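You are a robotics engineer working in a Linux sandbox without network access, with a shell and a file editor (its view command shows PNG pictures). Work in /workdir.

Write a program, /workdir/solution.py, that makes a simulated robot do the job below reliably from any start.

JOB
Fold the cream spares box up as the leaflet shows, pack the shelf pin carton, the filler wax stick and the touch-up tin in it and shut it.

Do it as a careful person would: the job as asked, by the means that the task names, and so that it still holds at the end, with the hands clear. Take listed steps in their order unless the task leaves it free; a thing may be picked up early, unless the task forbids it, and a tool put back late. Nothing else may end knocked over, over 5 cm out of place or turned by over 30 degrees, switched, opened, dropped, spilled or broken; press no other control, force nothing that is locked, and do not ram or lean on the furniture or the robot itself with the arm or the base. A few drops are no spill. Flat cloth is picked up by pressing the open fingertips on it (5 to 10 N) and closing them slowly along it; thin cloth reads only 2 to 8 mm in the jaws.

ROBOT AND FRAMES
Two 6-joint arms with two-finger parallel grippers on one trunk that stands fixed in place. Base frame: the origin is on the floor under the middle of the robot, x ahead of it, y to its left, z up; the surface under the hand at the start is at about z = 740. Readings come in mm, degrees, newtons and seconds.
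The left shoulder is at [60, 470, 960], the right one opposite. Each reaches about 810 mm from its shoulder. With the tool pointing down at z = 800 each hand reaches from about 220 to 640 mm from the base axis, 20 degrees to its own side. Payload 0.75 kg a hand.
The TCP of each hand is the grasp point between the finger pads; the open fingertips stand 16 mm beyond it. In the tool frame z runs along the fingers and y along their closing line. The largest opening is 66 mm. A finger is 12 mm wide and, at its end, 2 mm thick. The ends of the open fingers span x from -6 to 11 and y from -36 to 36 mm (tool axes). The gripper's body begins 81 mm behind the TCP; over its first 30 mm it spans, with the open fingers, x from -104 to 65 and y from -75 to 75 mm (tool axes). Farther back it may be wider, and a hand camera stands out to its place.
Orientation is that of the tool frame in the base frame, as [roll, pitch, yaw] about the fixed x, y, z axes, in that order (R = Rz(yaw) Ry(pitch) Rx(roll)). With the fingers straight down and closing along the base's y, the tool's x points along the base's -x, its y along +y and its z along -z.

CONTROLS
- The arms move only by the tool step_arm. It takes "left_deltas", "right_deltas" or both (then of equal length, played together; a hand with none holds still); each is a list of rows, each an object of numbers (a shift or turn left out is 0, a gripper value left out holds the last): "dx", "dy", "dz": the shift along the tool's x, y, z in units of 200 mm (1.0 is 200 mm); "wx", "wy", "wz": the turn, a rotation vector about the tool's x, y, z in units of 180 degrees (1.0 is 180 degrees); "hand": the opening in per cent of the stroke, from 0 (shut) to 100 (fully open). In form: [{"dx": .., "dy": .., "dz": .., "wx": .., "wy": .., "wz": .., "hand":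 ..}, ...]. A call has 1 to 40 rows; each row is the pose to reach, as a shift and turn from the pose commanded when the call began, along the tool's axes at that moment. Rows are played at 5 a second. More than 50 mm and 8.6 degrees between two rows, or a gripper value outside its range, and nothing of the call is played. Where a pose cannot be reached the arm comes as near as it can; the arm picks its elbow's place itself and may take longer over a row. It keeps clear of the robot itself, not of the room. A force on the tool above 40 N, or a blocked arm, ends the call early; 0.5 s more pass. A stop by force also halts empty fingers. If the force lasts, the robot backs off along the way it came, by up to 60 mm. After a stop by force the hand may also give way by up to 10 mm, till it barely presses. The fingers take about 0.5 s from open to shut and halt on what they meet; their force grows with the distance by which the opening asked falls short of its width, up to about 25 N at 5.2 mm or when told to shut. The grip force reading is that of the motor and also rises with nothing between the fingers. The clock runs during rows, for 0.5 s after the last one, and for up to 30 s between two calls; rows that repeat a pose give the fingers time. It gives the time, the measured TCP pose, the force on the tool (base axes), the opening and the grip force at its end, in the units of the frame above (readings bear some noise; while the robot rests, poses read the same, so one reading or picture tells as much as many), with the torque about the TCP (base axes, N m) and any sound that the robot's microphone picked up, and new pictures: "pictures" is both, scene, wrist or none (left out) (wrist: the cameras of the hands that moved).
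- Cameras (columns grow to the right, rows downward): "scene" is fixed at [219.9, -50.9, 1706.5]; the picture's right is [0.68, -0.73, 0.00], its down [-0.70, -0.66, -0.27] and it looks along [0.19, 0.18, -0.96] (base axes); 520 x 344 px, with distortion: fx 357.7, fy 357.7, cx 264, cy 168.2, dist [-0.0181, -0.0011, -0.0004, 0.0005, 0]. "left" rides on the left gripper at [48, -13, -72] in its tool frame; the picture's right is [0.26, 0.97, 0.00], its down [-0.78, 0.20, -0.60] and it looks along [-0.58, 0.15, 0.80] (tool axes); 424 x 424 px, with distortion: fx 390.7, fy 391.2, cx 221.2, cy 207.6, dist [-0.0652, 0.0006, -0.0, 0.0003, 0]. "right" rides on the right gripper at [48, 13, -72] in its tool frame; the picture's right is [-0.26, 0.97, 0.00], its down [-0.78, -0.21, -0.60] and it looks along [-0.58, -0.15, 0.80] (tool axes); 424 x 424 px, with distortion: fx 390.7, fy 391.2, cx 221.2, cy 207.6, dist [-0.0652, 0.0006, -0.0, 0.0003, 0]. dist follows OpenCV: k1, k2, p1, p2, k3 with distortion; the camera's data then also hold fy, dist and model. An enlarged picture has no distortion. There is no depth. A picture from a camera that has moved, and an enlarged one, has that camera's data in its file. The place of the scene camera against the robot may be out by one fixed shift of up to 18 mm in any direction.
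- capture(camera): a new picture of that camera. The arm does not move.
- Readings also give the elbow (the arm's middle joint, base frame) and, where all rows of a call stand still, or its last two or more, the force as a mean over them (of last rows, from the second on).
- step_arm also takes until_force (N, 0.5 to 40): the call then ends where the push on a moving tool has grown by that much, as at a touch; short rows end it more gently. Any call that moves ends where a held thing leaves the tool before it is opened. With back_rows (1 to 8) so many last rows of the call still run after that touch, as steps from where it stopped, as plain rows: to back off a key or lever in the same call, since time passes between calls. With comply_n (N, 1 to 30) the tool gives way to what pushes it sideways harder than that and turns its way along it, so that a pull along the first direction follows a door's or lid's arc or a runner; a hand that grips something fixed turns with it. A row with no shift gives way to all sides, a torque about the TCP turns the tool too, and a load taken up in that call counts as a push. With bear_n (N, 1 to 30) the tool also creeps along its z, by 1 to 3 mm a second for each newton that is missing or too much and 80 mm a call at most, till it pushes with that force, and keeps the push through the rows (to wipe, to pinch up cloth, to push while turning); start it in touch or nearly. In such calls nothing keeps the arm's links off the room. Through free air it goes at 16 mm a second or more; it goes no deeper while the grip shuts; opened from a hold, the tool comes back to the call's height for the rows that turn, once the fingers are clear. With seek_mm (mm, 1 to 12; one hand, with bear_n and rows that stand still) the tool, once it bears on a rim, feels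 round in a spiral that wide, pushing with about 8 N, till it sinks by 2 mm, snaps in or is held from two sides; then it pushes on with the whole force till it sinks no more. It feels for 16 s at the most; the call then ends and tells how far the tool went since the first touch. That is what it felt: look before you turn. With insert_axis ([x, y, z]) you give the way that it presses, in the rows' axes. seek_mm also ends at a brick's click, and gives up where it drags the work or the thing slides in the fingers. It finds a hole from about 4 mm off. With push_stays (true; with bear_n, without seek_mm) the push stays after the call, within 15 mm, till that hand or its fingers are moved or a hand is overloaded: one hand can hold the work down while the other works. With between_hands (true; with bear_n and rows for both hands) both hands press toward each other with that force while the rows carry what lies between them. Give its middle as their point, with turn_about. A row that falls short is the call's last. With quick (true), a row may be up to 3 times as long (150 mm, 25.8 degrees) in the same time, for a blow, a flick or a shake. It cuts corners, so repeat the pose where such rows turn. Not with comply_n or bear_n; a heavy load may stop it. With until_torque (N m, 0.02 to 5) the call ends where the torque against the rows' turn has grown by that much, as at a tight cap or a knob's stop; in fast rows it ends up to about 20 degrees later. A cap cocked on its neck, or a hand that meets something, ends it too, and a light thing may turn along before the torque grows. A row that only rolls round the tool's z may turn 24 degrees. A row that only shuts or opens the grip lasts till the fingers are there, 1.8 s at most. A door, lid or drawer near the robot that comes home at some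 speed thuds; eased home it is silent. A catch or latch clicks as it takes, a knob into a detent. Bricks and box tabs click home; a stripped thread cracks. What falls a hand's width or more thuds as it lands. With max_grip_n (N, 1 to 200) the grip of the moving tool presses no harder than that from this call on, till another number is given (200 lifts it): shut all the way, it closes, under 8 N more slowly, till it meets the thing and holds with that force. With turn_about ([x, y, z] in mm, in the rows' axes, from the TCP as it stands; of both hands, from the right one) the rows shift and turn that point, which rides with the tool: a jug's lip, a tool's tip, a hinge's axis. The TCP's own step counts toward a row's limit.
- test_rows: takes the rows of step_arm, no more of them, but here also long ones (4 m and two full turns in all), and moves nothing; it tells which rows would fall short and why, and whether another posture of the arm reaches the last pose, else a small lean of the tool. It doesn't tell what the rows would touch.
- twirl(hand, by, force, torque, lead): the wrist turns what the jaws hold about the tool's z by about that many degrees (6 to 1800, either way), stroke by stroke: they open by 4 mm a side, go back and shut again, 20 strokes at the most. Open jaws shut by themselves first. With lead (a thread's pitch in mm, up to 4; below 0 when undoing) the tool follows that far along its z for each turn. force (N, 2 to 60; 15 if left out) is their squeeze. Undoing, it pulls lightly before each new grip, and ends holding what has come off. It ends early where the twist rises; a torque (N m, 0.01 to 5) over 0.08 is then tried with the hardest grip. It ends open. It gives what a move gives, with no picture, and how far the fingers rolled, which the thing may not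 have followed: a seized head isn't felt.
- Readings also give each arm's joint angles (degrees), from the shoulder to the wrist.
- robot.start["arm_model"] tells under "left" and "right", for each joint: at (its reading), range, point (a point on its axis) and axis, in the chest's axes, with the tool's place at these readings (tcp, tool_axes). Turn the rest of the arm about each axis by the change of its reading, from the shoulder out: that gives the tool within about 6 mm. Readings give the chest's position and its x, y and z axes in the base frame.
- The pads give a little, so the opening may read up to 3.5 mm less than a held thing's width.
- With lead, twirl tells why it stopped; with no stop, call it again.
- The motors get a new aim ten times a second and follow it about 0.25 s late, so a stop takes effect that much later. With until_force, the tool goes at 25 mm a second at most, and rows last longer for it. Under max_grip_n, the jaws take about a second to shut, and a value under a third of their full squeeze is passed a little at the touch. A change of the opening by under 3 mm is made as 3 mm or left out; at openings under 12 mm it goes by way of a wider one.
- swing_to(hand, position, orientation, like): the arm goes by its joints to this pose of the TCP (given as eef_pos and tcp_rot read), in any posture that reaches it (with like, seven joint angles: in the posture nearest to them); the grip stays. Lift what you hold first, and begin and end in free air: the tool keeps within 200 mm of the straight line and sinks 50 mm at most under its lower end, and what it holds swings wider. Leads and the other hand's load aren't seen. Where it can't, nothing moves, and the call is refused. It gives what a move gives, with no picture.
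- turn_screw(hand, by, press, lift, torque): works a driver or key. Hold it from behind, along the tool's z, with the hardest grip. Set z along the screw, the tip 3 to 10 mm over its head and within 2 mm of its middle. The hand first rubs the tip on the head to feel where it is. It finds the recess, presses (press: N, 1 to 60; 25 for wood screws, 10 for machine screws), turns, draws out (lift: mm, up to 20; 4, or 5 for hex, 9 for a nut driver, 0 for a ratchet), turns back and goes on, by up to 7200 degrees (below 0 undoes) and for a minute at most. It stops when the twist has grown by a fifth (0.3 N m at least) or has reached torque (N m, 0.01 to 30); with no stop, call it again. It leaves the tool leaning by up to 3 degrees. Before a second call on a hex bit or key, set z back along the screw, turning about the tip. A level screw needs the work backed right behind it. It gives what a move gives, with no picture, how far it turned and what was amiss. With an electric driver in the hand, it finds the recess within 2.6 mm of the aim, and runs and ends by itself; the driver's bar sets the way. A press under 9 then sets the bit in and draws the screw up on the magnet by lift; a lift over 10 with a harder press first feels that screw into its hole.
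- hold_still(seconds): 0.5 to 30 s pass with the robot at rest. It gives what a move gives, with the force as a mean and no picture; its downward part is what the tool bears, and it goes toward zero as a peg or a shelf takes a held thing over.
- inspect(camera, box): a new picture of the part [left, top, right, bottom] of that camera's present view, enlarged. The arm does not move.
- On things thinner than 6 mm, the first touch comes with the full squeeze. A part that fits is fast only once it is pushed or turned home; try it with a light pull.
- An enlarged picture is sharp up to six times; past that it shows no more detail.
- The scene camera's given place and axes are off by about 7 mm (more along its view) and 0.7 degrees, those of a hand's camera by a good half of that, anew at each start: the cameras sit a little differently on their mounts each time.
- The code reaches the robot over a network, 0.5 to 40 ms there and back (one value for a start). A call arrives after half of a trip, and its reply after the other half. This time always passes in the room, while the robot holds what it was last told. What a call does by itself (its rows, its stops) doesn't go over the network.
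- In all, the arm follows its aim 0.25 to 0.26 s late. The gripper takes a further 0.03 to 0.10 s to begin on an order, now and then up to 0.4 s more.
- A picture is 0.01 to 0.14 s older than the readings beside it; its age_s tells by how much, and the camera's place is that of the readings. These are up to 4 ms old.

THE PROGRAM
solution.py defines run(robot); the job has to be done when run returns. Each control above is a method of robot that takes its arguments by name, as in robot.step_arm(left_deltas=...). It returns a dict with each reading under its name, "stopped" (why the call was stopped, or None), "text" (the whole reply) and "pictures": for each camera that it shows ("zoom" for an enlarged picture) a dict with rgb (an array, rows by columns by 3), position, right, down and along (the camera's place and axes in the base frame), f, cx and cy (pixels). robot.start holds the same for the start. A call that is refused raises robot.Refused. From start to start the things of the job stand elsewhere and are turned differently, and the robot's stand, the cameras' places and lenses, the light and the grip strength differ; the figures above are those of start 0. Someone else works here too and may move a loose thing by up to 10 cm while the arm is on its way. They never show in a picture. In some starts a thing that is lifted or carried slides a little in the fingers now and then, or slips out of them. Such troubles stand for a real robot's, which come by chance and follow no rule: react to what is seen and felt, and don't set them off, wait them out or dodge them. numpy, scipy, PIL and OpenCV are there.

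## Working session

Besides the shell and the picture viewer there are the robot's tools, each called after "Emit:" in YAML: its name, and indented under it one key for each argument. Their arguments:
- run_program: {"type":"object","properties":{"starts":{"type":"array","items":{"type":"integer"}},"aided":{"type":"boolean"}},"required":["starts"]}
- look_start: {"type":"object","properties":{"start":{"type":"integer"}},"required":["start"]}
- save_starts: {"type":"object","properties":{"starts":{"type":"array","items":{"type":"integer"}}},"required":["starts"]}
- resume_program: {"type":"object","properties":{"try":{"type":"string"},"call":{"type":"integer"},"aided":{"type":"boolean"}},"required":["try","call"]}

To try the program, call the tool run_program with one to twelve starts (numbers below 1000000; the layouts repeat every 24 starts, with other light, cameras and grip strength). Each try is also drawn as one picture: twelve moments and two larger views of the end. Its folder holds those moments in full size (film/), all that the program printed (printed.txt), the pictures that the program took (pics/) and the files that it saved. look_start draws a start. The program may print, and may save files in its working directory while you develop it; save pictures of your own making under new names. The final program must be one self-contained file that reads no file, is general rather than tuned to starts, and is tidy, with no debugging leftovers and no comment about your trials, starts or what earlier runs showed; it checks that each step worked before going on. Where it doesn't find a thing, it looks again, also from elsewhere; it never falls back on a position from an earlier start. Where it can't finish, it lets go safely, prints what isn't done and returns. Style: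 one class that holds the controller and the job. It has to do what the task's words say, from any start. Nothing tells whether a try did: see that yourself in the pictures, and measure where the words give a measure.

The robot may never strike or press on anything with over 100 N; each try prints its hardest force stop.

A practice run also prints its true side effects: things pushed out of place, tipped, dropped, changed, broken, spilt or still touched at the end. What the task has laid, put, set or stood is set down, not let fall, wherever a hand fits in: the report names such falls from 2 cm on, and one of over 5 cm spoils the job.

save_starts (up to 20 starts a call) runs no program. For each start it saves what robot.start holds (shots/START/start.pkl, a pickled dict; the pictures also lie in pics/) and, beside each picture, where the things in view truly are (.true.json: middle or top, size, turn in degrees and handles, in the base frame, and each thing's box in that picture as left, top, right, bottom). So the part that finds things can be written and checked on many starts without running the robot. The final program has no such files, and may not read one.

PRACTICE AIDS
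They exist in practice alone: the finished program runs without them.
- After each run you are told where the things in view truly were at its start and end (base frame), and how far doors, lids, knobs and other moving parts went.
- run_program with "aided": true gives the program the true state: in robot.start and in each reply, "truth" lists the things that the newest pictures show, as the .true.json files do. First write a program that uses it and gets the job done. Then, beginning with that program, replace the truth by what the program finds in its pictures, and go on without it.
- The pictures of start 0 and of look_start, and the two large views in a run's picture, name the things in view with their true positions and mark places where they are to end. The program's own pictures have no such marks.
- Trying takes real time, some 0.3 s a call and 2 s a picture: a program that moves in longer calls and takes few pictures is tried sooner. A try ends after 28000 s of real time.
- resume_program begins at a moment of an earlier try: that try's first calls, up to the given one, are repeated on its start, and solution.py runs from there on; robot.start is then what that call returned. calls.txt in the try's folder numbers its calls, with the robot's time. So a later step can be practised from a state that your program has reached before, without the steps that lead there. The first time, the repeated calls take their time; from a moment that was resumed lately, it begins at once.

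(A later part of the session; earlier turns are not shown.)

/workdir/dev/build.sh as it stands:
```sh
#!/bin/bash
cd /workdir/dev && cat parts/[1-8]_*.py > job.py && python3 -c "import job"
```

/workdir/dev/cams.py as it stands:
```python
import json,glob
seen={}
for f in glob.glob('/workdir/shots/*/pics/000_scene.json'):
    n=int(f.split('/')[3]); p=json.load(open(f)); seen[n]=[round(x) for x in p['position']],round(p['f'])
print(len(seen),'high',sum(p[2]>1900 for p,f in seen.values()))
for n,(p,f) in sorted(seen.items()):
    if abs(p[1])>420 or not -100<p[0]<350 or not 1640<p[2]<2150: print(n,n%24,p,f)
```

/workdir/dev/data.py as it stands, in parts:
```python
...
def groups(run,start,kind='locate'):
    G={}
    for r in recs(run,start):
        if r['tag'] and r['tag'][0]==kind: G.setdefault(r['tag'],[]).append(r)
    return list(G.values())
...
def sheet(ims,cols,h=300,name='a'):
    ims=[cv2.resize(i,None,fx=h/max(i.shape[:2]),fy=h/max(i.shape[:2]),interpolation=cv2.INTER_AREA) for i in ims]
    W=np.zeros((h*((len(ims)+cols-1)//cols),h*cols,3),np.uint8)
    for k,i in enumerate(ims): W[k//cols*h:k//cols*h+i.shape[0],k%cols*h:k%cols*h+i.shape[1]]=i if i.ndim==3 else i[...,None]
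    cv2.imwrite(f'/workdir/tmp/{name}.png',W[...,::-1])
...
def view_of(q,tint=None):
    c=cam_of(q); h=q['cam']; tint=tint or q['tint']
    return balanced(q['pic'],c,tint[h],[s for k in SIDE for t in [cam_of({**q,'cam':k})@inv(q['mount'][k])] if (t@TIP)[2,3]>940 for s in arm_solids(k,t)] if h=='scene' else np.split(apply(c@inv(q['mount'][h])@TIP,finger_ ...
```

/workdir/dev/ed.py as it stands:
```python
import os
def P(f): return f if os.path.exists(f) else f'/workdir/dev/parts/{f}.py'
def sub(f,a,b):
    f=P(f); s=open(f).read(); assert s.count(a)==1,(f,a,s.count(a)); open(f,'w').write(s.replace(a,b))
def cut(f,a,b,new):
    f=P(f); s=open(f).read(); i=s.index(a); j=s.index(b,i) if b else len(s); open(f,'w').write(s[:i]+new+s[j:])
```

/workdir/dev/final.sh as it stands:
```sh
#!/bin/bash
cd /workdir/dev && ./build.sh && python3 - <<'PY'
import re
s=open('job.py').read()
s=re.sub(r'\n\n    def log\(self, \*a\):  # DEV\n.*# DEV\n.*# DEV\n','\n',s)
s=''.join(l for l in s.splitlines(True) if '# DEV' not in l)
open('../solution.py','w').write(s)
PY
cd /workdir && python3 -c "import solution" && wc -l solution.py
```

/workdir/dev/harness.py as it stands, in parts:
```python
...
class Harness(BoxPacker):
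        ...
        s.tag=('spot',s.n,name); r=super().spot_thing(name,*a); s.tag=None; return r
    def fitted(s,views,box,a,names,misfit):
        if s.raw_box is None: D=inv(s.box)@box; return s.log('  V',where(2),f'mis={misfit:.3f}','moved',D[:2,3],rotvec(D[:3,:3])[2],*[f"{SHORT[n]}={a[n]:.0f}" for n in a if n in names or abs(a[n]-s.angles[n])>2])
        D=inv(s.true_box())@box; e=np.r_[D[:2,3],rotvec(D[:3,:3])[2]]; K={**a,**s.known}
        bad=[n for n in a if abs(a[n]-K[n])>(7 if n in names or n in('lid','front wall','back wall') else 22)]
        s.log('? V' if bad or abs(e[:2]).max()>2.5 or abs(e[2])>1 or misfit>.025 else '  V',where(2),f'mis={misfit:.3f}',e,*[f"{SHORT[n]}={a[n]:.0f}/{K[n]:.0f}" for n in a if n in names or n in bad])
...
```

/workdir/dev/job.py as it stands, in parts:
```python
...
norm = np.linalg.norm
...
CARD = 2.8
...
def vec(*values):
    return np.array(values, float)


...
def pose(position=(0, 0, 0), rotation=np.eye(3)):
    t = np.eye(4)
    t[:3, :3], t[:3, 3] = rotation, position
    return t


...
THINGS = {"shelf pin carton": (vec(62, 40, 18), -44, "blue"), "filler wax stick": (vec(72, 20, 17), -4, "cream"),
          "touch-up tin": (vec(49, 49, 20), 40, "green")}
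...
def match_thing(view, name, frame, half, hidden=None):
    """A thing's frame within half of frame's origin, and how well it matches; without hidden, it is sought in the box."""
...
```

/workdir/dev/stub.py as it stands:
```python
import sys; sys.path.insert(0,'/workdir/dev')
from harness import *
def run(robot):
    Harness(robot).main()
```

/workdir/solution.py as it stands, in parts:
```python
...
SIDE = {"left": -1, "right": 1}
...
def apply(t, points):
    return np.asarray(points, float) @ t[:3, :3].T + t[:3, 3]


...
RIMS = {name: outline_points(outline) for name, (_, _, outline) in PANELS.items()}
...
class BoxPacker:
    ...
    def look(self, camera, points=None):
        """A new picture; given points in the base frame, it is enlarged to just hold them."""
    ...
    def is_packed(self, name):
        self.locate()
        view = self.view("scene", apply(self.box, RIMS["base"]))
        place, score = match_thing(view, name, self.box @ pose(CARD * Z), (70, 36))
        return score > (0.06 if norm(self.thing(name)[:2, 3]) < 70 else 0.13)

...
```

Emit:
save_starts:
  starts: [23400,23401,23402,23403,23404,23405,23406,23407,23408,23409,23410,23411,23412,23413,23414,23415,23416,23417,23418,23419]

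```text
shots/23400: start.pkl, pics/000_scene.true.json, pics/000_right.true.json, pics/000_left.true.json
shots/23401: start.pkl, pics/000_scene.true.json, pics/000_right.true.json, pics/000_left.true.json
shots/23402: start.pkl, pics/000_scene.true.json, pics/000_right.true.json, pics/000_left.true.json
shots/23403: start.pkl, pics/000_scene.true.json, pics/000_right.true.json, pics/000_left.true.json
shots/23404: start.pkl, pics/000_scene.true.json, pics/000_right.true.json, pics/000_left.true.json
shots/23405: start.pkl, pics/000_scene.true.json, pics/000_right.true.json, pics/000_left.true.json
shots/23406: start.pkl, pics/000_scene.true.json, pics/000_right.true.json, pics/000_left.true.json
shots/23407: start.pkl, pics/000_scene.true.json, pics/000_right.true.json, pics/000_left.true.json
shots/23408: start.pkl, pics/000_scene.true.json, pics/000_right.true.json, pics/000_left.true.json
shots/23409: start.pkl, pics/000_scene.true.json, pics/000_right.true.json, pics/000_left.true.json
shots/23410: start.pkl, pics/000_scene.true.json, pics/000_right.true.json, pics/000_left.true.json
shots/23411: start.pkl, pics/000_scene.true.json, pics/000_right.true.json, pics/000_left.true.json
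shots/23412: start.pkl, pics/000_scene.true.json, pics/000_right.true.json, pics/000_left.true.json
shots/23413: start.pkl, pics/000_scene.true.json, pics/000_right.true.json, pics/000_left.true.json
shots/23414: start.pkl, pics/000_scene.true.json, pics/000_right.true.json, pics/000_left.true.json
shots/23415: start.pkl, pics/000_scene.true.json, pics/000_right.true.json, pics/000_left.true.json
shots/23416: start.pkl, pics/000_scene.true.json, pics/000_right.true.json, pics/000_left.true.json
shots/23417: start.pkl, pics/000_scene.true.json, pics/000_right.true.json, pics/000_left.true.json
shots/23418: start.pkl, pics/000_scene.true.json, pics/000_right.true.json, pics/000_left.true.json
shots/23419: start.pkl, pics/000_scene.true.json, pics/000_right.true.json, pics/000_left.true.json
```

Emit:
save_starts:
  starts: [154200,154201,154202,154203,154204,154205,154206,154207,154208,154209,154210,154211,154212,154213,154214,154215,154216,154217,154218,154219]

```text
shots/154200: start.pkl, pics/000_scene.true.json, pics/000_right.true.json, pics/000_left.true.json
shots/154201: start.pkl, pics/000_scene.true.json, pics/000_right.true.json, pics/000_left.true.json
shots/154202: start.pkl, pics/000_scene.true.json, pics/000_right.true.json, pics/000_left.true.json
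shots/154203: start.pkl, pics/000_scene.true.json, pics/000_right.true.json, pics/000_left.true.json
shots/154204: start.pkl, pics/000_scene.true.json, pics/000_right.true.json, pics/000_left.true.json
shots/154205: start.pkl, pics/000_scene.true.json, pics/000_right.true.json, pics/000_left.true.json
shots/154206: start.pkl, pics/000_scene.true.json, pics/000_right.true.json, pics/000_left.true.json
shots/154207: start.pkl, pics/000_scene.true.json, pics/000_right.true.json, pics/000_left.true.json
shots/154208: start.pkl, pics/000_scene.true.json, pics/000_right.true.json, pics/000_left.true.json
shots/154209: start.pkl, pics/000_scene.true.json, pics/000_right.true.json, pics/000_left.true.json
shots/154210: start.pkl, pics/000_scene.true.json, pics/000_right.true.json, pics/000_left.true.json
shots/154211: start.pkl, pics/000_scene.true.json, pics/000_right.true.json, pics/000_left.true.json
shots/154212: start.pkl, pics/000_scene.true.json, pics/000_right.true.json, pics/000_left.true.json
shots/154213: start.pkl, pics/000_scene.true.json, pics/000_right.true.json, pics/000_left.true.json
shots/154214: start.pkl, pics/000_scene.true.json, pics/000_right.true.json, pics/000_left.true.json
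shots/154215: start.pkl, pics/000_scene.true.json, pics/000_right.true.json, pics/000_left.true.json
shots/154216: start.pkl, pics/000_scene.true.json, pics/000_right.true.json, pics/000_left.true.json
shots/154217: start.pkl, pics/000_scene.true.json, pics/000_right.true.json, pics/000_left.true.json
shots/154218: start.pkl, pics/000_scene.true.json, pics/000_right.true.json, pics/000_left.true.json
shots/154219: start.pkl, pics/000_scene.true.json, pics/000_right.true.json, pics/000_left.true.json
```

Emit:
save_starts:
  starts: [600,601,602,603,604,605,606,607,608,609,610,611,612,613,614,615,616,617,618,619]

```text
shots/600: start.pkl, pics/000_scene.true.json, pics/000_right.true.json, pics/000_left.true.json
shots/601: start.pkl, pics/000_scene.true.json, pics/000_right.true.json, pics/000_left.true.json
shots/602: start.pkl, pics/000_scene.true.json, pics/000_right.true.json, pics/000_left.true.json
shots/603: start.pkl, pics/000_scene.true.json, pics/000_right.true.json, pics/000_left.true.json
shots/604: start.pkl, pics/000_scene.true.json, pics/000_right.true.json, pics/000_left.true.json
shots/605: start.pkl, pics/000_scene.true.json, pics/000_right.true.json, pics/000_left.true.json
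shots/606: start.pkl, pics/000_scene.true.json, pics/000_right.true.json, pics/000_left.true.json
shots/607: start.pkl, pics/000_scene.true.json, pics/000_right.true.json, pics/000_left.true.json
shots/608: start.pkl, pics/000_scene.true.json, pics/000_right.true.json, pics/000_left.true.json
shots/609: start.pkl, pics/000_scene.true.json, pics/000_right.true.json, pics/000_left.true.json
shots/610: start.pkl, pics/000_scene.true.json, pics/000_right.true.json, pics/000_left.true.json
shots/611: start.pkl, pics/000_scene.true.json, pics/000_right.true.json, pics/000_left.true.json
shots/612: start.pkl, pics/000_scene.true.json, pics/000_right.true.json, pics/000_left.true.json
shots/613: start.pkl, pics/000_scene.true.json, pics/000_right.true.json, pics/000_left.true.json
shots/614: start.pkl, pics/000_scene.true.json, pics/000_right.true.json, pics/000_left.true.json
shots/615: start.pkl, pics/000_scene.true.json, pics/000_right.true.json, pics/000_left.true.json
shots/616: start.pkl, pics/000_scene.true.json, pics/000_right.true.json, pics/000_left.true.json
shots/617: start.pkl, pics/000_scene.true.json, pics/000_right.true.json, pics/000_left.true.json
shots/618: start.pkl, pics/000_scene.true.json, pics/000_right.true.json, pics/000_left.true.json
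shots/619: start.pkl, pics/000_scene.true.json, pics/000_right.true.json, pics/000_left.true.json
```

Emit:
save_starts:
  starts: [477300,477301,477302,477303,477304,477305,477306,477307,477308,477309,477310,477311,477312,477313,477314,477315,477316,477317,477318,477319]

```text
shots/477300: start.pkl, pics/000_scene.true.json, pics/000_right.true.json, pics/000_left.true.json
shots/477301: start.pkl, pics/000_scene.true.json, pics/000_right.true.json, pics/000_left.true.json
shots/477302: start.pkl, pics/000_scene.true.json, pics/000_right.true.json, pics/000_left.true.json
shots/477303: start.pkl, pics/000_scene.true.json, pics/000_right.true.json, pics/000_left.true.json
shots/477304: start.pkl, pics/000_scene.true.json, pics/000_right.true.json, pics/000_left.true.json
shots/477305: start.pkl, pics/000_scene.true.json, pics/000_right.true.json, pics/000_left.true.json
shots/477306: start.pkl, pics/000_scene.true.json, pics/000_right.true.json, pics/000_left.true.json
shots/477307: start.pkl, pics/000_scene.true.json, pics/000_right.true.json, pics/000_left.true.json
shots/477308: start.pkl, pics/000_scene.true.json, pics/000_right.true.json, pics/000_left.true.json
shots/477309: start.pkl, pics/000_scene.true.json, pics/000_right.true.json, pics/000_left.true.json
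shots/477310: start.pkl, pics/000_scene.true.json, pics/000_right.true.json, pics/000_left.true.json
shots/477311: start.pkl, pics/000_scene.true.json, pics/000_right.true.json, pics/000_left.true.json
shots/477312: start.pkl, pics/000_scene.true.json, pics/000_right.true.json, pics/000_left.true.json
shots/477313: start.pkl, pics/000_scene.true.json, pics/000_right.true.json, pics/000_left.true.json
shots/477314: start.pkl, pics/000_scene.true.json, pics/000_right.true.json, pics/000_left.true.json
shots/477315: start.pkl, pics/000_scene.true.json, pics/000_right.true.json, pics/000_left.true.json
shots/477316: start.pkl, pics/000_scene.true.json, pics/000_right.true.json, pics/000_left.true.json
shots/477317: start.pkl, pics/000_scene.true.json, pics/000_right.true.json, pics/000_left.true.json
shots/477318: start.pkl, pics/000_scene.true.json, pics/000_right.true.json, pics/000_left.true.json
shots/477319: start.pkl, pics/000_scene.true.json, pics/000_right.true.json, pics/000_left.true.json
```

```bash
cd /workdir/dev && python cams.py; df -h /workdir | tail -1
```

```text
246 high 45
317 5 [-56, -382, 1640] 372
321 9 [315, -766, 1036] 459
358 22 [-177, -868, 2263] 459
606 6 [-204, -810, 2191] 459
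5001 9 [307, -748, 1122] 444
5010 18 [-102, 38, 2024] 459
5011 19 [304, -675, 1535] 340
5015 23 [-137, 167, 2043] 420
9100 4 [44, -416, 1607] 436
9101 5 [-106, 104, 2077] 459
71047 7 [41, 433, 2028] 428
/dev/vda        252G   10G   72G  13% /
```

```bash
cd /workdir/dev && python - <<'E'
from ed import *
sub('harness.py','''    def fitted(s''','''    def is_packed(s,name):
        r=super().is_packed(name); s.tag=('packed',s.n,name)
        for h in SIDE: s.look(h,apply(s.box,RIMS['base']))
        s.tag=None; return r
    def fitted(s''')
E
cp stub.py ../solution.py
```

```text
(no output)
```

Emit:
run_program:
  starts: [321,5001,5011,2419,2422,358]
  aided: true

```text
start 321: the program ran to its end; ended at 1448 s after 1041 calls; force stops 0; side effects: none; picture: runs/100_start321/film.png
truly, at the start (base frame, mm): cream spares box middle [229.0, 44.0, 741.0], turned -95.0 degrees; shelf pin carton middle [328.0, 294.0, 749.0], turned 118.0 degrees; cream spares box inside top [233.0, 44.0, 743.0], turned -95.0 degrees; filler wax stick middle [424.0, 280.0, 748.0], turned 172.0 degrees; touch-up tin middle [448.0, -238.0, 750.0], turned -93.0 degrees; cream spares box left lid wing middle [406.0, 132.0, 741.0], turned to 0.0 degrees (shut 90.0, open 0.0); cream spares box left back ear middle [322.0, 150.0, 741.0], turned to 0.0 degrees (shut 90.0, open 0.0); cream spares box right back ear middle [301.0, -77.0, 741.0], turned to 0.0 degrees (shut 90.0, open 0.0); cream spares box left inner wall middle [247.0, 234.0, 741.0], turned to 0.0 degrees (shut 90.0, open 0.0); cream spares box right outer wall middle [217.0, -79.0, 741.0], turned to -0.0 degrees (shut 90.0, open 0.0); cream spares box right wall top middle [214.0, -113.0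, 741.0], turned to 0.0 degrees (shut 90.0, open 0.0); cream spares box left wall top middle [243.0, 201.0, 741.0], turned to 0.0 degrees (shut 90.0, open 0.0); cream spares box right lid wing middle [386.0, -76.0, 741.0], turned to 0.0 degrees (shut 90.0, open 0.0); cream spares box back wall middle [313.0, 36.0, 741.0], turned to -0.0 degrees (shut 90.0, open 0.0); cream spares box right inner wall middle [211.0, -146.0, 741.0], turned to 0.0 degrees (shut 90.0, open 0.0); cream spares box left outer wall middle [240.0, 168.0, 741.0], turned to -0.0 degrees (shut 90.0, open 0.0)
truly, at the end (base frame, mm): cream spares box middle [350.0, 9.0, 741.0], turned -90.0 degrees; cream spares box left wall top middle [350.0, 100.0, 803.0], turned to 87.4 degrees (shut 90.0, open 0.0); cream spares box right wall top middle [350.0, -81.0, 802.0], turned to 93.6 degrees (shut 90.0, open 0.0); cream spares box left outer wall middle [350.0, 103.0, 772.0], turned to 89.6 degrees (shut 90.0, open 0.0); cream spares box left inner wall middle [350.0, 96.0, 773.0], turned to 92.0 degrees (shut 90.0, open 0.0); cream spares box left lid wing middle [351.0, 90.0, 778.0], turned to 93.3 degrees (shut 90.0, open 0.0); cream spares box left front ear middle [320.0, 100.0, 771.0], turned to 89.5 degrees (shut 90.0, open 0.0); cream spares box right outer wall middle [350.0, -84.0, 772.0], turned to 89.6 degrees (shut 90.0, open 0.0); cream spares box right inner wall middle [350.0, -77.0, 772.0], turned to 85.7 degrees (shut 90.0, open 0.0); cream spares box right lid wing middle [351.0, -72.0, 778.0], turned to 92.6 degrees (shut 90.0, open 0.0); cream spares box lid middle [350.0, 9.0, 800.0], turned to 91.5 degrees (shut 90.0, open 0.0); cream spares box back wall middle [403.0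, 9.0, 772.0], turned to 91.1 degrees (shut 90.0, open 0.0); cream spares box tuck flap middle [299.0, 10.0, 771.0], turned to 88.1 degrees (shut 90.0, open 0.0); cream spares box front wall middle [296.0, 10.0, 772.0], turned to 89.4 degrees (shut 90.0, open 0.0); leaflet middle [669.0, 110.0, 873.0], turned -81.0 degrees
truly, parts that move: cream spares box left lid wing turns from 90 (shut) to 0 (open) degrees: 0 at the start, 0 to 157.5 on the way, 93.3 at the end; cream spares box left back ear turns from 90 (shut) to 0 (open) degrees: 0 at the start, 0 to 172 on the way, 89.5 at the end; cream spares box right back ear turns from 90 (shut) to 0 (open) degrees: 0 at the start, 0 to 172 on the way, 89.5 at the end; cream spares box left inner wall turns from 90 (shut) to 0 (open) degrees: 0 at the start, 0 to 108.9 on the way, 92 at the end; cream spares box right outer wall turns from 90 (shut) to 0 (open) degrees: -0 at the start, -0 to 90.4 on the way, 89.6 at the end; cream spares box right wall top turns from 90 (shut) to 0 (open) degrees: 0 at the start, 0 to 98.9 on the way, 93.6 at the end; cream spares box left wall top turns from 90 (shut) to 0 (open) degrees: 0 at the start, 0 to 94.9 on the way, 87.4 at the end; cream spares box right lid wing turns from 90 (shut) to 0 (open) degrees: 0 at the start, 0 to 156 on the way, 92.6 at the end
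The box is folded, packed and shut.

start 5001: the program ran to its end; ended at 1450 s after 1044 calls; force stops 0; side effects: none; picture: runs/100_start5001/film.png
truly, at the start (base frame, mm): cream spares box middle [229.0, 44.0, 741.0], turned -95.0 degrees; shelf pin carton middle [328.0, 294.0, 749.0], turned 118.0 degrees; cream spares box inside top [233.0, 44.0, 743.0], turned -95.0 degrees; filler wax stick middle [424.0, 280.0, 748.0], turned 172.0 degrees; touch-up tin middle [448.0, -238.0, 750.0], turned -93.0 degrees; cream spares box right lid wing middle [386.0, -76.0, 741.0], turned to 0.0 degrees (shut 90.0, open 0.0); cream spares box right back ear middle [301.0, -77.0, 741.0], turned to 0.0 degrees (shut 90.0, open 0.0); cream spares box lid middle [395.0, 28.0, 741.0], turned to -0.0 degrees (shut 90.0, open 0.0); cream spares box back wall middle [313.0, 36.0, 741.0], turned to -0.0 degrees (shut 90.0, open 0.0); cream spares box tuck flap middle [474.0, 21.0, 741.0], turned to -0.0 degrees (shut 90.0, open 0.0); cream spares box right outer wall middle [217.0, -79.0, 741.0], turned to -0.0 degrees (shut 90.0, open 0.0); cream spares box right wall top middle [214.0, -113.0, 741.0], turned to 0.0 degrees (shut 90.0, open 0.0); cream spares box right inner wall middle [211.0, -146.0, 741.0], turned to 0.0 degrees (shut 90.0, open 0.0); cream spares box left lid wing middle [406.0, 132.0, 741.0], turned to 0.0 degrees (shut 90.0, open 0.0); cream spares box left back ear middle [322.0, 150.0, 741.0], turned to 0.0 degrees (shut 90.0, open 0.0); cream spares box front wall middle [145.0, 52.0, 741.0], turned to -0.0 degrees (shut 90.0, open 0.0)
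truly, at the end (base frame, mm): cream spares box middle [352.0, 5.0, 742.0], turned -92.0 degrees; cream spares box left wall top middle [355.0, 95.0, 803.0], turned to 87.5 degrees (shut 90.0, open 0.0); cream spares box right wall top middle [349.0, -85.0, 802.0], turned to 94.9 degrees (shut 90.0, open 0.0); cream spares box left outer wall middle [355.0, 99.0, 772.0], turned to 89.5 degrees (shut 90.0, open 0.0); cream spares box left inner wall middle [355.0, 91.0, 773.0], turned to 91.9 degrees (shut 90.0, open 0.0); cream spares box left front ear middle [324.0, 96.0, 771.0], turned to 89.5 degrees (shut 90.0, open 0.0); cream spares box left lid wing middle [356.0, 86.0, 778.0], turned to 92.3 degrees (shut 90.0, open 0.0); cream spares box right outer wall middle [349.0, -88.0, 772.0], turned to 89.6 degrees (shut 90.0, open 0.0); cream spares box right inner wall middle [349.0, -82.0, 772.0], turned to 85.4 degrees (shut 90.0, open 0.0); cream spares box right lid wing middle [350.0, -76.0, 778.0], turned to 91.9 degrees (shut 90.0, open 0.0); cream spares box lid middle [352.0, 5.0, 800.0], turned to 91.5 degrees (shut 90.0, open 0.0); cream spares box back wall middle [405.0, 3.0, 772.0], turned to 91.1 degrees (shut 90.0, open 0.0); cream spares box front wall middle [298.0, 7.0, 772.0], turned to 89.3 degrees (shut 90.0, open 0.0); cream spares box tuck flap middle [301.0, 7.0, 771.0], turned to 88.1 degrees (shut 90.0, open 0.0); leaflet middle [675.0, 110.0, 873.0], turned -82.0 degrees
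truly, parts that move: cream spares box right lid wing turns from 90 (shut) to 0 (open) degrees: 0 at the start, 0 to 156.5 on the way, 91.9 at the end; cream spares box right back ear turns from 90 (shut) to 0 (open) degrees: 0 at the start, -0.1 to 172 on the way, 89.5 at the end; cream spares box lid turns from 90 (shut) to 0 (open) degrees: -0 at the start, -1.2 to 91.5 on the way, 91.5 at the end; cream spares box back wall turns from 90 (shut) to 0 (open) degrees: -0 at the start, -0 to 91.1 on the way, 91.1 at the end; cream spares box tuck flap turns from 90 (shut) to 0 (open) degrees: -0 at the start, -0 to 116.4 on the way, 88.1 at the end; cream spares box right outer wall turns from 90 (shut) to 0 (open) degrees: -0 at the start, -0 to 90.4 on the way, 89.6 at the end; cream spares box right wall top turns from 90 (shut) to 0 (open) degrees: 0 at the start, -0.1 to 98.1 on the way, 94.9 at the end; cream spares box right inner wall turns from 90 (shut) to 0 (open) degrees: 0 at the start, 0 to 108.6 on the way, 85.4 at the end
The box is folded, packed and shut.

start 5011: the program ran to its end; ended at 1427 s after 1017 calls; force stops 0; side effects: none; picture: runs/100_start5011/film.png
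truly, at the start (base frame, mm): cream spares box middle [351.0, -137.0, 741.0], turned -94.0 degrees; shelf pin carton middle [322.0, 257.0, 749.0], turned 22.0 degrees; cream spares box inside top [355.0, -137.0, 743.0], turned -94.0 degrees; filler wax stick middle [484.0, 173.0, 748.0], turned 98.0 degrees; touch-up tin middle [396.0, -415.0, 750.0], turned 165.0 degrees; cream spares box left inner wall middle [365.0, 54.0, 741.0], turned to 0.0 degrees (shut 90.0, open 0.0); cream spares box left wall top middle [363.0, 20.0, 741.0], turned to 0.0 degrees (shut 90.0, open 0.0); cream spares box left outer wall middle [360.0, -13.0, 741.0], turned to -0.0 degrees (shut 90.0, open 0.0); cream spares box left front ear middle [277.0, -17.0, 741.0], turned to -0.0 degrees (shut 90.0, open 0.0); cream spares box left back ear middle [442.0, -30.0, 741.0], turned to 0.0 degrees (shut 90.0, open 0.0); cream spares box right outer wall middle [342.0, -261.0, 741.0], turned to -0.0 degrees (shut 90.0, open 0.0); cream spares box right wall top middle [339.0, -294.0, 741.0], turned to 0.0 degrees (shut 90.0, open 0.0); cream spares box right back ear middle [425.0, -257.0, 741.0], turned to 0.0 degrees (shut 90.0, open 0.0); cream spares box front wall middle [267.0, -131.0, 741.0], turned to 0.0 degrees (shut 90.0, open 0.0); cream spares box right front ear middle [260.0, -244.0, 741.0], turned to -0.0 degrees (shut 90.0, open 0.0); cream spares box left lid wing middle [526.0, -45.0, 741.0], turned to 0.0 degrees (shut 90.0, open 0.0)
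truly, at the end (base frame, mm): cream spares box left wall top middle [347.0, 90.0, 803.0], turned to 87.1 degrees (shut 90.0, open 0.0); cream spares box right wall top middle [345.0, -90.0, 803.0], turned to 89.6 degrees (shut 90.0, open 0.0); cream spares box left outer wall middle [347.0, 94.0, 772.0], turned to 89.6 degrees (shut 90.0, open 0.0); cream spares box right outer wall middle [345.0, -93.0, 772.0], turned to 89.6 degrees (shut 90.0, open 0.0); cream spares box left inner wall middle [347.0, 87.0, 773.0], turned to 92.2 degrees (shut 90.0, open 0.0); cream spares box left lid wing middle [348.0, 81.0, 778.0], turned to 92.0 degrees (shut 90.0, open 0.0); cream spares box left front ear middle [316.0, 91.0, 771.0], turned to 89.5 degrees (shut 90.0, open 0.0); cream spares box right inner wall middle [345.0, -86.0, 773.0], turned to 89.7 degrees (shut 90.0, open 0.0); cream spares box right lid wing middle [346.0, -81.0, 778.0], turned to 91.5 degrees (shut 90.0, open 0.0); cream spares box lid middle [346.0, 0.0, 800.0], turned to 91.5 degrees (shut 90.0, open 0.0); cream spares box back wall middle [399.0, 0.0, 772.0], turned to 91.1 degrees (shut 90.0, open 0.0); cream spares box tuck flap middle [294.0, 1.0, 771.0], turned to 88.1 degrees (shut 90.0, open 0.0); cream spares box front wall middle [291.0, 1.0, 772.0], turned to 89.4 degrees (shut 90.0, open 0.0); leaflet middle [754.0, -173.0, 873.0], turned -83.0 degrees
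truly, parts that move: cream spares box left inner wall turns from 90 (shut) to 0 (open) degrees: 0 at the start, 0 to 110 on the way, 92.2 at the end; cream spares box left wall top turns from 90 (shut) to 0 (open) degrees: 0 at the start, 0 to 96.1 on the way, 87.1 at the end; cream spares box left outer wall turns from 90 (shut) to 0 (open) degrees: -0 at the start, -0 to 90.9 on the way, 89.6 at the end; cream spares box left front ear turns from 90 (shut) to 0 (open) degrees: -0 at the start, -22.1 to 167.5 on the way, 89.5 at the end; cream spares box left back ear turns from 90 (shut) to 0 (open) degrees: 0 at the start, 0 to 172 on the way, 89.5 at the end; cream spares box right outer wall turns from 90 (shut) to 0 (open) degrees: -0 at the start, -0 to 90.6 on the way, 89.6 at the end; cream spares box right wall top turns from 90 (shut) to 0 (open) degrees: 0 at the start, 0 to 98.8 on the way, 89.6 at the end; cream spares box right back ear turns from 90 (shut) to 0 (open) degrees: 0 at the start, 0 to 172 on the way, 90 at the end
The box is folded, packed and shut.

start 2419: the program ran to its end; ended at 1461 s after 1027 calls; force stops 0; side effects: none; picture: runs/100_start2419/film.png
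truly, at the start (base frame, mm): cream spares box middle [351.0, -137.0, 741.0], turned -94.0 degrees; shelf pin carton middle [322.0, 257.0, 749.0], turned 22.0 degrees; cream spares box inside top [355.0, -137.0, 743.0], turned -94.0 degrees; filler wax stick middle [484.0, 173.0, 748.0], turned 98.0 degrees; touch-up tin middle [396.0, -415.0, 750.0], turned 165.0 degrees; cream spares box right back ear middle [425.0, -257.0, 741.0], turned to 0.0 degrees (shut 90.0, open 0.0); cream spares box right lid wing middle [510.0, -254.0, 741.0], turned to 0.0 degrees (shut 90.0, open 0.0); cream spares box right inner wall middle [336.0, -328.0, 741.0], turned to 0.0 degrees (shut 90.0, open 0.0); cream spares box right wall top middle [339.0, -295.0, 741.0], turned to 0.0 degrees (shut 90.0, open 0.0); cream spares box left inner wall middle [365.0, 53.0, 741.0], turned to 0.0 degrees (shut 90.0, open 0.0); cream spares box left front ear middle [277.0, -18.0, 741.0], turned to -0.0 degrees (shut 90.0, open 0.0); cream spares box left wall top middle [363.0, 20.0, 741.0], turned to 0.0 degrees (shut 90.0, open 0.0); cream spares box right outer wall middle [342.0, -261.0, 741.0], turned to -0.0 degrees (shut 90.0, open 0.0); cream spares box left outer wall middle [360.0, -13.0, 741.0], turned to -0.0 degrees (shut 90.0, open 0.0); cream spares box lid middle [518.0, -150.0, 741.0], turned to -0.0 degrees (shut 90.0, open 0.0); cream spares box back wall middle [435.0, -144.0, 741.0], turned to -0.0 degrees (shut 90.0, open 0.0)
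truly, at the end (base frame, mm): cream spares box middle [348.0, 4.0, 741.0], turned -92.0 degrees; cream spares box left wall top middle [351.0, 94.0, 803.0], turned to 86.7 degrees (shut 90.0, open 0.0); cream spares box right wall top middle [344.0, -86.0, 803.0], turned to 88.5 degrees (shut 90.0, open 0.0); cream spares box left outer wall middle [351.0, 97.0, 772.0], turned to 89.6 degrees (shut 90.0, open 0.0); cream spares box left inner wall middle [351.0, 90.0, 773.0], turned to 92.6 degrees (shut 90.0, open 0.0); cream spares box left front ear middle [321.0, 95.0, 771.0], turned to 89.5 degrees (shut 90.0, open 0.0); cream spares box left lid wing middle [352.0, 85.0, 778.0], turned to 91.9 degrees (shut 90.0, open 0.0); cream spares box right outer wall middle [344.0, -90.0, 772.0], turned to 89.6 degrees (shut 90.0, open 0.0); cream spares box right inner wall middle [345.0, -83.0, 773.0], turned to 90.8 degrees (shut 90.0, open 0.0); cream spares box right lid wing middle [346.0, -77.0, 778.0], turned to 92.5 degrees (shut 90.0, open 0.0); cream spares box lid middle [348.0, 4.0, 800.0], turned to 91.5 degrees (shut 90.0, open 0.0); cream spares box back wall middle [401.0, 2.0, 772.0], turned to 91.0 degrees (shut 90.0, open 0.0); cream spares box front wall middle [294.0, 6.0, 772.0], turned to 89.3 degrees (shut 90.0, open 0.0); cream spares box tuck flap middle [297.0, 6.0, 771.0], turned to 88.1 degrees (shut 90.0, open 0.0); leaflet middle [754.0, -173.0, 873.0], turned -83.0 degrees
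truly, parts that move: cream spares box right back ear turns from 90 (shut) to 0 (open) degrees: 0 at the start, 0 to 172 on the way, 90 at the end; cream spares box right lid wing turns from 90 (shut) to 0 (open) degrees: 0 at the start, 0 to 155.6 on the way, 92.5 at the end; cream spares box right inner wall turns from 90 (shut) to 0 (open) degrees: 0 at the start, 0 to 108.5 on the way, 90.8 at the end; cream spares box right wall top turns from 90 (shut) to 0 (open) degrees: 0 at the start, 0 to 98.6 on the way, 88.5 at the end; cream spares box left inner wall turns from 90 (shut) to 0 (open) degrees: 0 at the start, 0 to 108.8 on the way, 92.6 at the end; cream spares box left front ear turns from 90 (shut) to 0 (open) degrees: -0 at the start, -26.9 to 167 on the way, 89.5 at the end; cream spares box left wall top turns from 90 (shut) to 0 (open) degrees: 0 at the start, 0 to 97.9 on the way, 86.7 at the end; cream spares box right outer wall turns from 90 (shut) to 0 (open) degrees: -0 at the start, -0 to 90.5 on the way, 89.6 at the end
The box is folded, packed and shut.

start 2422: the program ran to its end; ended at 1397 s after 982 calls; force stops 0; side effects: none; picture: runs/100_start2422/film.png
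truly, at the start (base frame, mm): cream spares box middle [301.0, -66.0, 741.0], turned -113.0 degrees; shelf pin carton middle [512.0, 86.0, 749.0], turned 69.0 degrees; cream spares box inside top [305.0, -68.0, 743.0], turned -113.0 degrees; filler wax stick middle [438.0, 330.0, 748.0], turned -161.0 degrees; touch-up tin middle [255.0, -349.0, 750.0], turned -15.0 degrees; cream spares box right back ear middle [334.0, -203.0, 741.0], turned to 0.0 degrees (shut 90.0, open 0.0); cream spares box right lid wing middle [416.0, -228.0, 741.0], turned to 0.0 degrees (shut 90.0, open 0.0); cream spares box right outer wall middle [253.0, -181.0, 741.0], turned to -0.0 degrees (shut 90.0, open 0.0); cream spares box back wall middle [379.0, -99.0, 741.0], turned to -0.0 degrees (shut 90.0, open 0.0); cream spares box right wall top middle [240.0, -212.0, 741.0], turned to 0.0 degrees (shut 90.0, open 0.0); cream spares box lid middle [456.0, -131.0, 741.0], turned to -0.0 degrees (shut 90.0, open 0.0); cream spares box right inner wall middle [227.0, -243.0, 741.0], turned to 0.0 degrees (shut 90.0, open 0.0); cream spares box tuck flap middle [529.0, -162.0, 741.0], turned to -0.0 degrees (shut 90.0, open 0.0); cream spares box right front ear middle [181.0, -139.0, 741.0], turned to -0.0 degrees (shut 90.0, open 0.0); cream spares box left front ear middle [269.0, 71.0, 741.0], turned to -0.0 degrees (shut 90.0, open 0.0); cream spares box left lid wing middle [496.0, -35.0, 741.0], turned to 0.0 degrees (shut 90.0, open 0.0)
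truly, at the end (base frame, mm): cream spares box middle [335.0, 3.0, 741.0], turned -92.0 degrees; cream spares box left wall top middle [338.0, 93.0, 803.0], turned to 86.2 degrees (shut 90.0, open 0.0); cream spares box right wall top middle [332.0, -88.0, 803.0], turned to 87.9 degrees (shut 90.0, open 0.0); cream spares box left outer wall middle [338.0, 96.0, 772.0], turned to 89.6 degrees (shut 90.0, open 0.0); cream spares box right outer wall middle [332.0, -91.0, 772.0], turned to 89.6 degrees (shut 90.0, open 0.0); cream spares box left inner wall middle [338.0, 89.0, 773.0], turned to 93.1 degrees (shut 90.0, open 0.0); cream spares box left lid wing middle [339.0, 84.0, 778.0], turned to 92.4 degrees (shut 90.0, open 0.0); cream spares box left front ear middle [307.0, 94.0, 771.0], turned to 89.5 degrees (shut 90.0, open 0.0); cream spares box right inner wall middle [332.0, -84.0, 773.0], turned to 91.4 degrees (shut 90.0, open 0.0); cream spares box right lid wing middle [333.0, -78.0, 778.0], turned to 92.5 degrees (shut 90.0, open 0.0); cream spares box lid middle [335.0, 3.0, 800.0], turned to 91.5 degrees (shut 90.0, open 0.0); cream spares box back wall middle [388.0, 1.0, 772.0], turned to 91.1 degrees (shut 90.0, open 0.0); cream spares box tuck flap middle [284.0, 4.0, 771.0], turned to 88.1 degrees (shut 90.0, open 0.0); cream spares box front wall middle [281.0, 4.0, 772.0], turned to 89.4 degrees (shut 90.0, open 0.0)
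truly, parts that move: cream spares box right back ear turns from 90 (shut) to 0 (open) degrees: 0 at the start, -0.1 to 172 on the way, 90 at the end; cream spares box right lid wing turns from 90 (shut) to 0 (open) degrees: 0 at the start, 0 to 155.8 on the way, 92.5 at the end; cream spares box right outer wall turns from 90 (shut) to 0 (open) degrees: -0 at the start, -0 to 90.5 on the way, 89.6 at the end; cream spares box back wall turns from 90 (shut) to 0 (open) degrees: -0 at the start, -0 to 91.1 on the way, 91.1 at the end; cream spares box right wall top turns from 90 (shut) to 0 (open) degrees: 0 at the start, 0 to 98.2 on the way, 87.9 at the end; cream spares box lid turns from 90 (shut) to 0 (open) degrees: -0 at the start, -1.4 to 91.5 on the way, 91.5 at the end; cream spares box right inner wall turns from 90 (shut) to 0 (open) degrees: 0 at the start, -0.1 to 108.1 on the way, 91.4 at the end; cream spares box tuck flap turns from 90 (shut) to 0 (open) degrees: -0 at the start, -0.3 to 118.5 on the way, 88.1 at the end
The box is folded, packed and shut.

start 358: the program ran to its end; ended at 1407 s after 947 calls; force stops 0; side effects: none; picture: runs/100_start358/film.png
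truly, at the start (base frame, mm): cream spares box middle [301.0, -66.0, 741.0], turned -113.0 degrees; shelf pin carton middle [512.0, 86.0, 749.0], turned 69.0 degrees; cream spares box inside top [305.0, -68.0, 743.0], turned -113.0 degrees; filler wax stick middle [438.0, 330.0, 748.0], turned -161.0 degrees; touch-up tin middle [255.0, -349.0, 750.0], turned -15.0 degrees; cream spares box right lid wing middle [416.0, -228.0, 741.0], turned to 0.0 degrees (shut 90.0, open 0.0); cream spares box left wall top middle [362.0, 79.0, 741.0], turned to 0.0 degrees (shut 90.0, open 0.0); cream spares box left inner wall middle [375.0, 110.0, 741.0], turned to 0.0 degrees (shut 90.0, open 0.0); cream spares box left outer wall middle [349.0, 48.0, 741.0], turned to -0.0 degrees (shut 90.0, open 0.0); cream spares box left front ear middle [269.0, 71.0, 741.0], turned to -0.0 degrees (shut 90.0, open 0.0); cream spares box lid middle [456.0, -131.0, 741.0], turned to -0.0 degrees (shut 90.0, open 0.0); cream spares box tuck flap middle [529.0, -162.0, 741.0], turned to -0.0 degrees (shut 90.0, open 0.0); cream spares box left back ear middle [422.0, 6.0, 741.0], turned to 0.0 degrees (shut 90.0, open 0.0); cream spares box back wall middle [379.0, -99.0, 741.0], turned to -0.0 degrees (shut 90.0, open 0.0); cream spares box front wall middle [224.0, -34.0, 741.0], turned to 0.0 degrees (shut 90.0, open 0.0); cream spares box right outer wall middle [253.0, -181.0, 741.0], turned to -0.0 degrees (shut 90.0, open 0.0)
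truly, at the end (base frame, mm): cream spares box left wall top middle [380.0, 93.0, 803.0], turned to 86.7 degrees (shut 90.0, open 0.0); cream spares box right wall top middle [339.0, -82.0, 802.0], turned to 94.9 degrees (shut 90.0, open 0.0); cream spares box left outer wall middle [381.0, 97.0, 772.0], turned to 89.6 degrees (shut 90.0, open 0.0); cream spares box left inner wall middle [379.0, 90.0, 773.0], turned to 92.6 degrees (shut 90.0, open 0.0); cream spares box right outer wall middle [338.0, -85.0, 772.0], turned to 89.6 degrees (shut 90.0, open 0.0); cream spares box left lid wing middle [379.0, 84.0, 778.0], turned to 92.3 degrees (shut 90.0, open 0.0); cream spares box right inner wall middle [339.0, -79.0, 772.0], turned to 85.4 degrees (shut 90.0, open 0.0); cream spares box right lid wing middle [342.0, -74.0, 778.0], turned to 92.2 degrees (shut 90.0, open 0.0); cream spares box lid middle [360.0, 5.0, 800.0], turned to 91.5 degrees (shut 90.0, open 0.0); cream spares box front wall middle [306.0, 18.0, 772.0], turned to 89.3 degrees (shut 90.0, open 0.0); cream spares box tuck flap middle [309.0, 17.0, 771.0], turned to 88.1 degrees (shut 90.0, open 0.0); cream spares box back wall middle [411.0, -7.0, 772.0], turned to 91.0 degrees (shut 90.0, open 0.0)
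truly, parts that move: cream spares box right lid wing turns from 90 (shut) to 0 (open) degrees: 0 at the start, 0 to 155.3 on the way, 92.2 at the end; cream spares box left wall top turns from 90 (shut) to 0 (open) degrees: 0 at the start, 0 to 94.8 on the way, 86.7 at the end; cream spares box left inner wall turns from 90 (shut) to 0 (open) degrees: 0 at the start, 0 to 109.9 on the way, 92.6 at the end; cream spares box left outer wall turns from 90 (shut) to 0 (open) degrees: -0 at the start, -0 to 91 on the way, 89.6 at the end; cream spares box left front ear turns from 90 (shut) to 0 (open) degrees: -0 at the start, -27.9 to 167.5 on the way, 89.5 at the end; cream spares box lid turns from 90 (shut) to 0 (open) degrees: -0 at the start, -1.4 to 91.5 on the way, 91.5 at the end; cream spares box tuck flap turns from 90 (shut) to 0 (open) degrees: -0 at the start, -0.2 to 109.9 on the way, 88.1 at the end; cream spares box left back ear turns from 90 (shut) to 0 (open) degrees: 0 at the start, 0 to 172 on the way, 89.5 at the end
The box is folded, packed and shut.
```

```bash
cd /workdir && cp dev/final_080.py solution.py; for s in 321 5001 5011 2419 2422 358; do echo == $s; grep -E '\? V|! |DO .* [2-9]$| box [0-9]' runs/100_start$s/log.txt | grep -vE 'is_tucked_in|click, click' | cut -c1-125 | sed -E 's/filler wax stick/wax/; s/shelf pin carton/carton/; s/touch-up tin/tin/; s/ +/ /g' | head -24; done
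```

```text
== 321
[275 304s] DO lay the blank square 2
[655 905s] ? V roll_side/locate mis=0.002 [-0.5 0.3 -0.3] LO=50/51 LI=20/10
[725 1027s] ? V roll_side/locate mis=0.007 [-4.2 -0.5 -0. ] RO=49/50 RI=22/19
[754 1082s] ? V is_locked/locate mis=0.001 [-2.7 0. -0.1] RO=89/90
[760 1087s] ? V is_square/locate mis=0.001 [-2.7 0. 0.1]
[765 1090s] ? V is_packed/locate mis=0.001 [-2.7 0. 0.1]
[766 1090s] T carton box 0.0 [-417.5 36.3 -51.9]
[767 1090s] T carton box 0.0 [-375.9 42.1 -51.9]
[793 1120s] ? V is_packed/locate mis=0.001 [-2.9 -0.2 0.2]
[794 1120s] ? T carton box 0.06 [ -0.6 -27.5 -14.3]
[795 1120s] T carton box 0.67 [-1.1 -5. 1.7]
[803 1124s] ? V is_packed/locate mis=0.001 [-2.9 -0.2 0.2]
[804 1124s] T wax box 0.04 [-428.3 58.6 -25.3]
[805 1124s] T wax box 0.03 [-303.5 91.2 56.7]
[831 1156s] ? V is_packed/locate mis=0.005 [-2.8 -0.2 0.2]
[832 1156s] ? T wax box 0.69 [1.1 9.1 0.7]
[840 1160s] ? V is_packed/locate mis=0.004 [-2.8 -0.2 0.2]
[841 1160s] T tin box 0.0 [-333.3 -161.5 0. ]
[842 1160s] T tin box 0.0 [-377. -192.8 0. ]
[869 1189s] T tin box 0.82 [0.6 0.2 0. ]
[877 1193s] ? V is_square/locate mis=0.004 [-2.8 -0.3 0.2]
[882 1196s] ? V is_bent/locate mis=0.004 [-2.8 0.2 0.2] TUCK=-0/-0
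[913 1250s] ? V is_bent/locate mis=0.004 [-2.6 0.1 0.3] TUCK=60/61
[919 1254s] ? V is_bent/locate mis=0.004 [-2.6 0.1 0.3] LW=0/0
== 5001
[278 305s] DO lay the blank square 2
[769 1093s] T carton box 0.0 [-424.7 -6.4 72.3]
[770 1093s] T carton box 0.0 [-338.2 12.5 72.3]
[797 1123s] ? T carton box 0.06 [ -1. -31. -17.5]
[798 1123s] ? T carton box 0.65 [-0.4 -8.5 0.5]
[807 1128s] T wax box 0.03 [-416. 85.6 -23.5]
[808 1128s] T wax box 0.03 [-282.3 125.3 58.5]
[835 1160s] ? T wax box 0.49 [ 1.2 6.2 -2.7]
[844 1164s] T tin box 0.0 [-327.5 -169.2 0. ]
[845 1164s] T tin box 0.0 [-370.7 -182.4 0. ]
[872 1193s] T tin box 0.85 [ 1.4 -3.4 0. ]
== 5011
[207 223s] DO lay the blank square 2
[230 254s] DO lay the blank square 3
[610 857s] ? V roll_side/locate mis=0.001 [ 0.1 0.1 -0.3] LO=51/51 LI=20/10
[657 935s] ? V raise_flap/locate mis=0.005 [0.3 0.6 0.3] FW=80/87
[721 1042s] T carton box 0.0 [-388.8 -114.2 -37.8]
[722 1042s] T carton box 0.0 [-332.4 -93.5 -89.8]
[749 1073s] ? T carton box 0.08 [ 0. -30.4 -11.6]
[758 1077s] T wax box 0.04 [-430.1 60.4 -27.6]
[759 1077s] T wax box 0.03 [-292.9 85.5 54.4]
[786 1108s] ? T wax box 0.59 [-0.3 8.2 -1.6]
[795 1112s] T tin box 0.0 [ 119.7 -417.7 0. ]
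[796 1112s] T tin box 0.0 [ 136.2 -416.5 0. ]
[823 1147s] T tin box 0.84 [-0.4 -2.3 0. ]
[831 1151s] DO straighten the box 1
== 2419
[238 264s] DO lay the blank square 2
[261 296s] DO lay the blank square 3
[641 908s] ? V roll_side/locate mis=0.001 [0. 0.8 0.1] LO=52/51 LI=18/9
[752 1094s] T carton box 0.0 [-390.6 -104.9 -39.6]
[753 1094s] T carton box 0.0 [-323.1 -79.8 80.4]
[780 1125s] ? T carton box 0.05 [ 0.6 -29.8 -17.4]
[781 1125s] ? T carton box 0.69 [ -0.4 -10.3 0.6]
[790 1129s] T wax box 0.04 [429. -57.1 -27.4]
[791 1129s] T wax box 0.03 [298.7 -86.2 54.6]
[818 1161s] ? T wax box 0.28 [ 0.4 -8.8 -10.4]
[827 1165s] T tin box 0.0 [ 133.9 -413.2 0. ]
[828 1165s] T tin box 0.0 [ 158.9 -408.1 0. ]
[855 1201s] T tin box 0.84 [ 0.4 -4.2 0. ]
== 2422
[216 234s] DO lay the blank square 2
[707 1027s] T carton box 0.0 [-352.8 -153.1 84.3]
[708 1027s] T carton box 0.0 [-266.6 -114.2 84.3]
[735 1057s] ? T carton box 0.05 [ -0.6 -31.2 -14.1]
[736 1057s] ? T carton box 0.63 [ 0.2 -8.7 -0.1]
[745 1061s] T wax box 0.03 [250.5 321.2 27.9]
[746 1061s] T wax box 0.03 [200.3 197.5 -72.1]
[773 1097s] ? T wax box 0.5 [ 0.5 7.4 -0.3]
[782 1101s] T tin box 0.0 [ 1.2 381.5 0. ]
[783 1101s] T tin box 0.0 [-17.1 425.2 0. ]
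[810 1136s] T tin box 0.85 [-1.5 0.4 0. ]
== 358
[156 176s] DO lay the blank square 2
[647 978s] T carton box 0.0 [375.6 166. -33.9]
[648 978s] T carton box 0.0 [312.6 137.8 -35.9]
[676 1018s] ? T carton box 0.06 [ -2.5 -30.4 -11.5]
[677 1018s] ? T carton box 0.64 [-1.9 -9.4 0.5]
[686 1022s] T wax box 0.04 [247.2 317.7 23.7]
[687 1022s] T wax box 0.03 [199.4 201.1 -74.3]
[714 1059s] ? T wax box 0.52 [ 0.6 8.4 -0.5]
[723 1064s] T tin box 0.0 [ 28. 389.9 0. ]
[724 1064s] T tin box 0.0 [ -7.7 422.4 0. ]
[751 1099s] T tin box 0.84 [ 1.1 -0.6 0. ]
[902 1318s] DO tuck the lid in 2
```

```bash
cd /workdir/dev && cat > t_pk.py <<'E'
from data import *
ims=[]
for st in (321,5001,5011,2419,2422,358):
    pos={n:[] for n in THINGS}; neg={n:[] for n in THINGS}
    G=groups('100',st,'packed')
    for g in G:
        V=[view_of(r) for r in g]; r=g[-1]
        for n in THINGS:
            sc=[match_thing(v,n,r['box']@pose((-30*SIDE[q['cam']],0,CARD)),(40,36))[1] for v,q in zip(V,g)]
            inside=norm(vec(*r['items'][n]['centre'][:2])-r['raw_box'][:2,3])<75
            (pos if inside else neg)[n].append(round(max(sc),2))
    print(st,*[f"{n[-5:]} in {min(pos[n])} out {max(neg[n])} |" for n in THINGS])
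    ims+=[r['pic']['rgb'] for r in G[-1]]
sheet(ims,4,300)
E
python t_pk.py
```

```text
321 arton in 0.66 out 0.0 | stick in 0.4 out 0.04 | p tin in 0.82 out 0.0 |
5001 arton in 0.63 out 0.0 | stick in 0.33 out 0.03 | p tin in 0.85 out 0.0 |
5011 arton in 0.63 out 0.0 | stick in 0.39 out 0.04 | p tin in 0.84 out 0.0 |
2419 arton in 0.67 out 0.0 | stick in 0.52 out 0.04 | p tin in 0.84 out 0.0 |
2422 arton in 0.62 out 0.0 | stick in 0.37 out 0.03 | p tin in 0.85 out 0.0 |
358 arton in 0.62 out 0.0 | stick in 0.36 out 0.04 | p tin in 0.84 out 0.0 |
```

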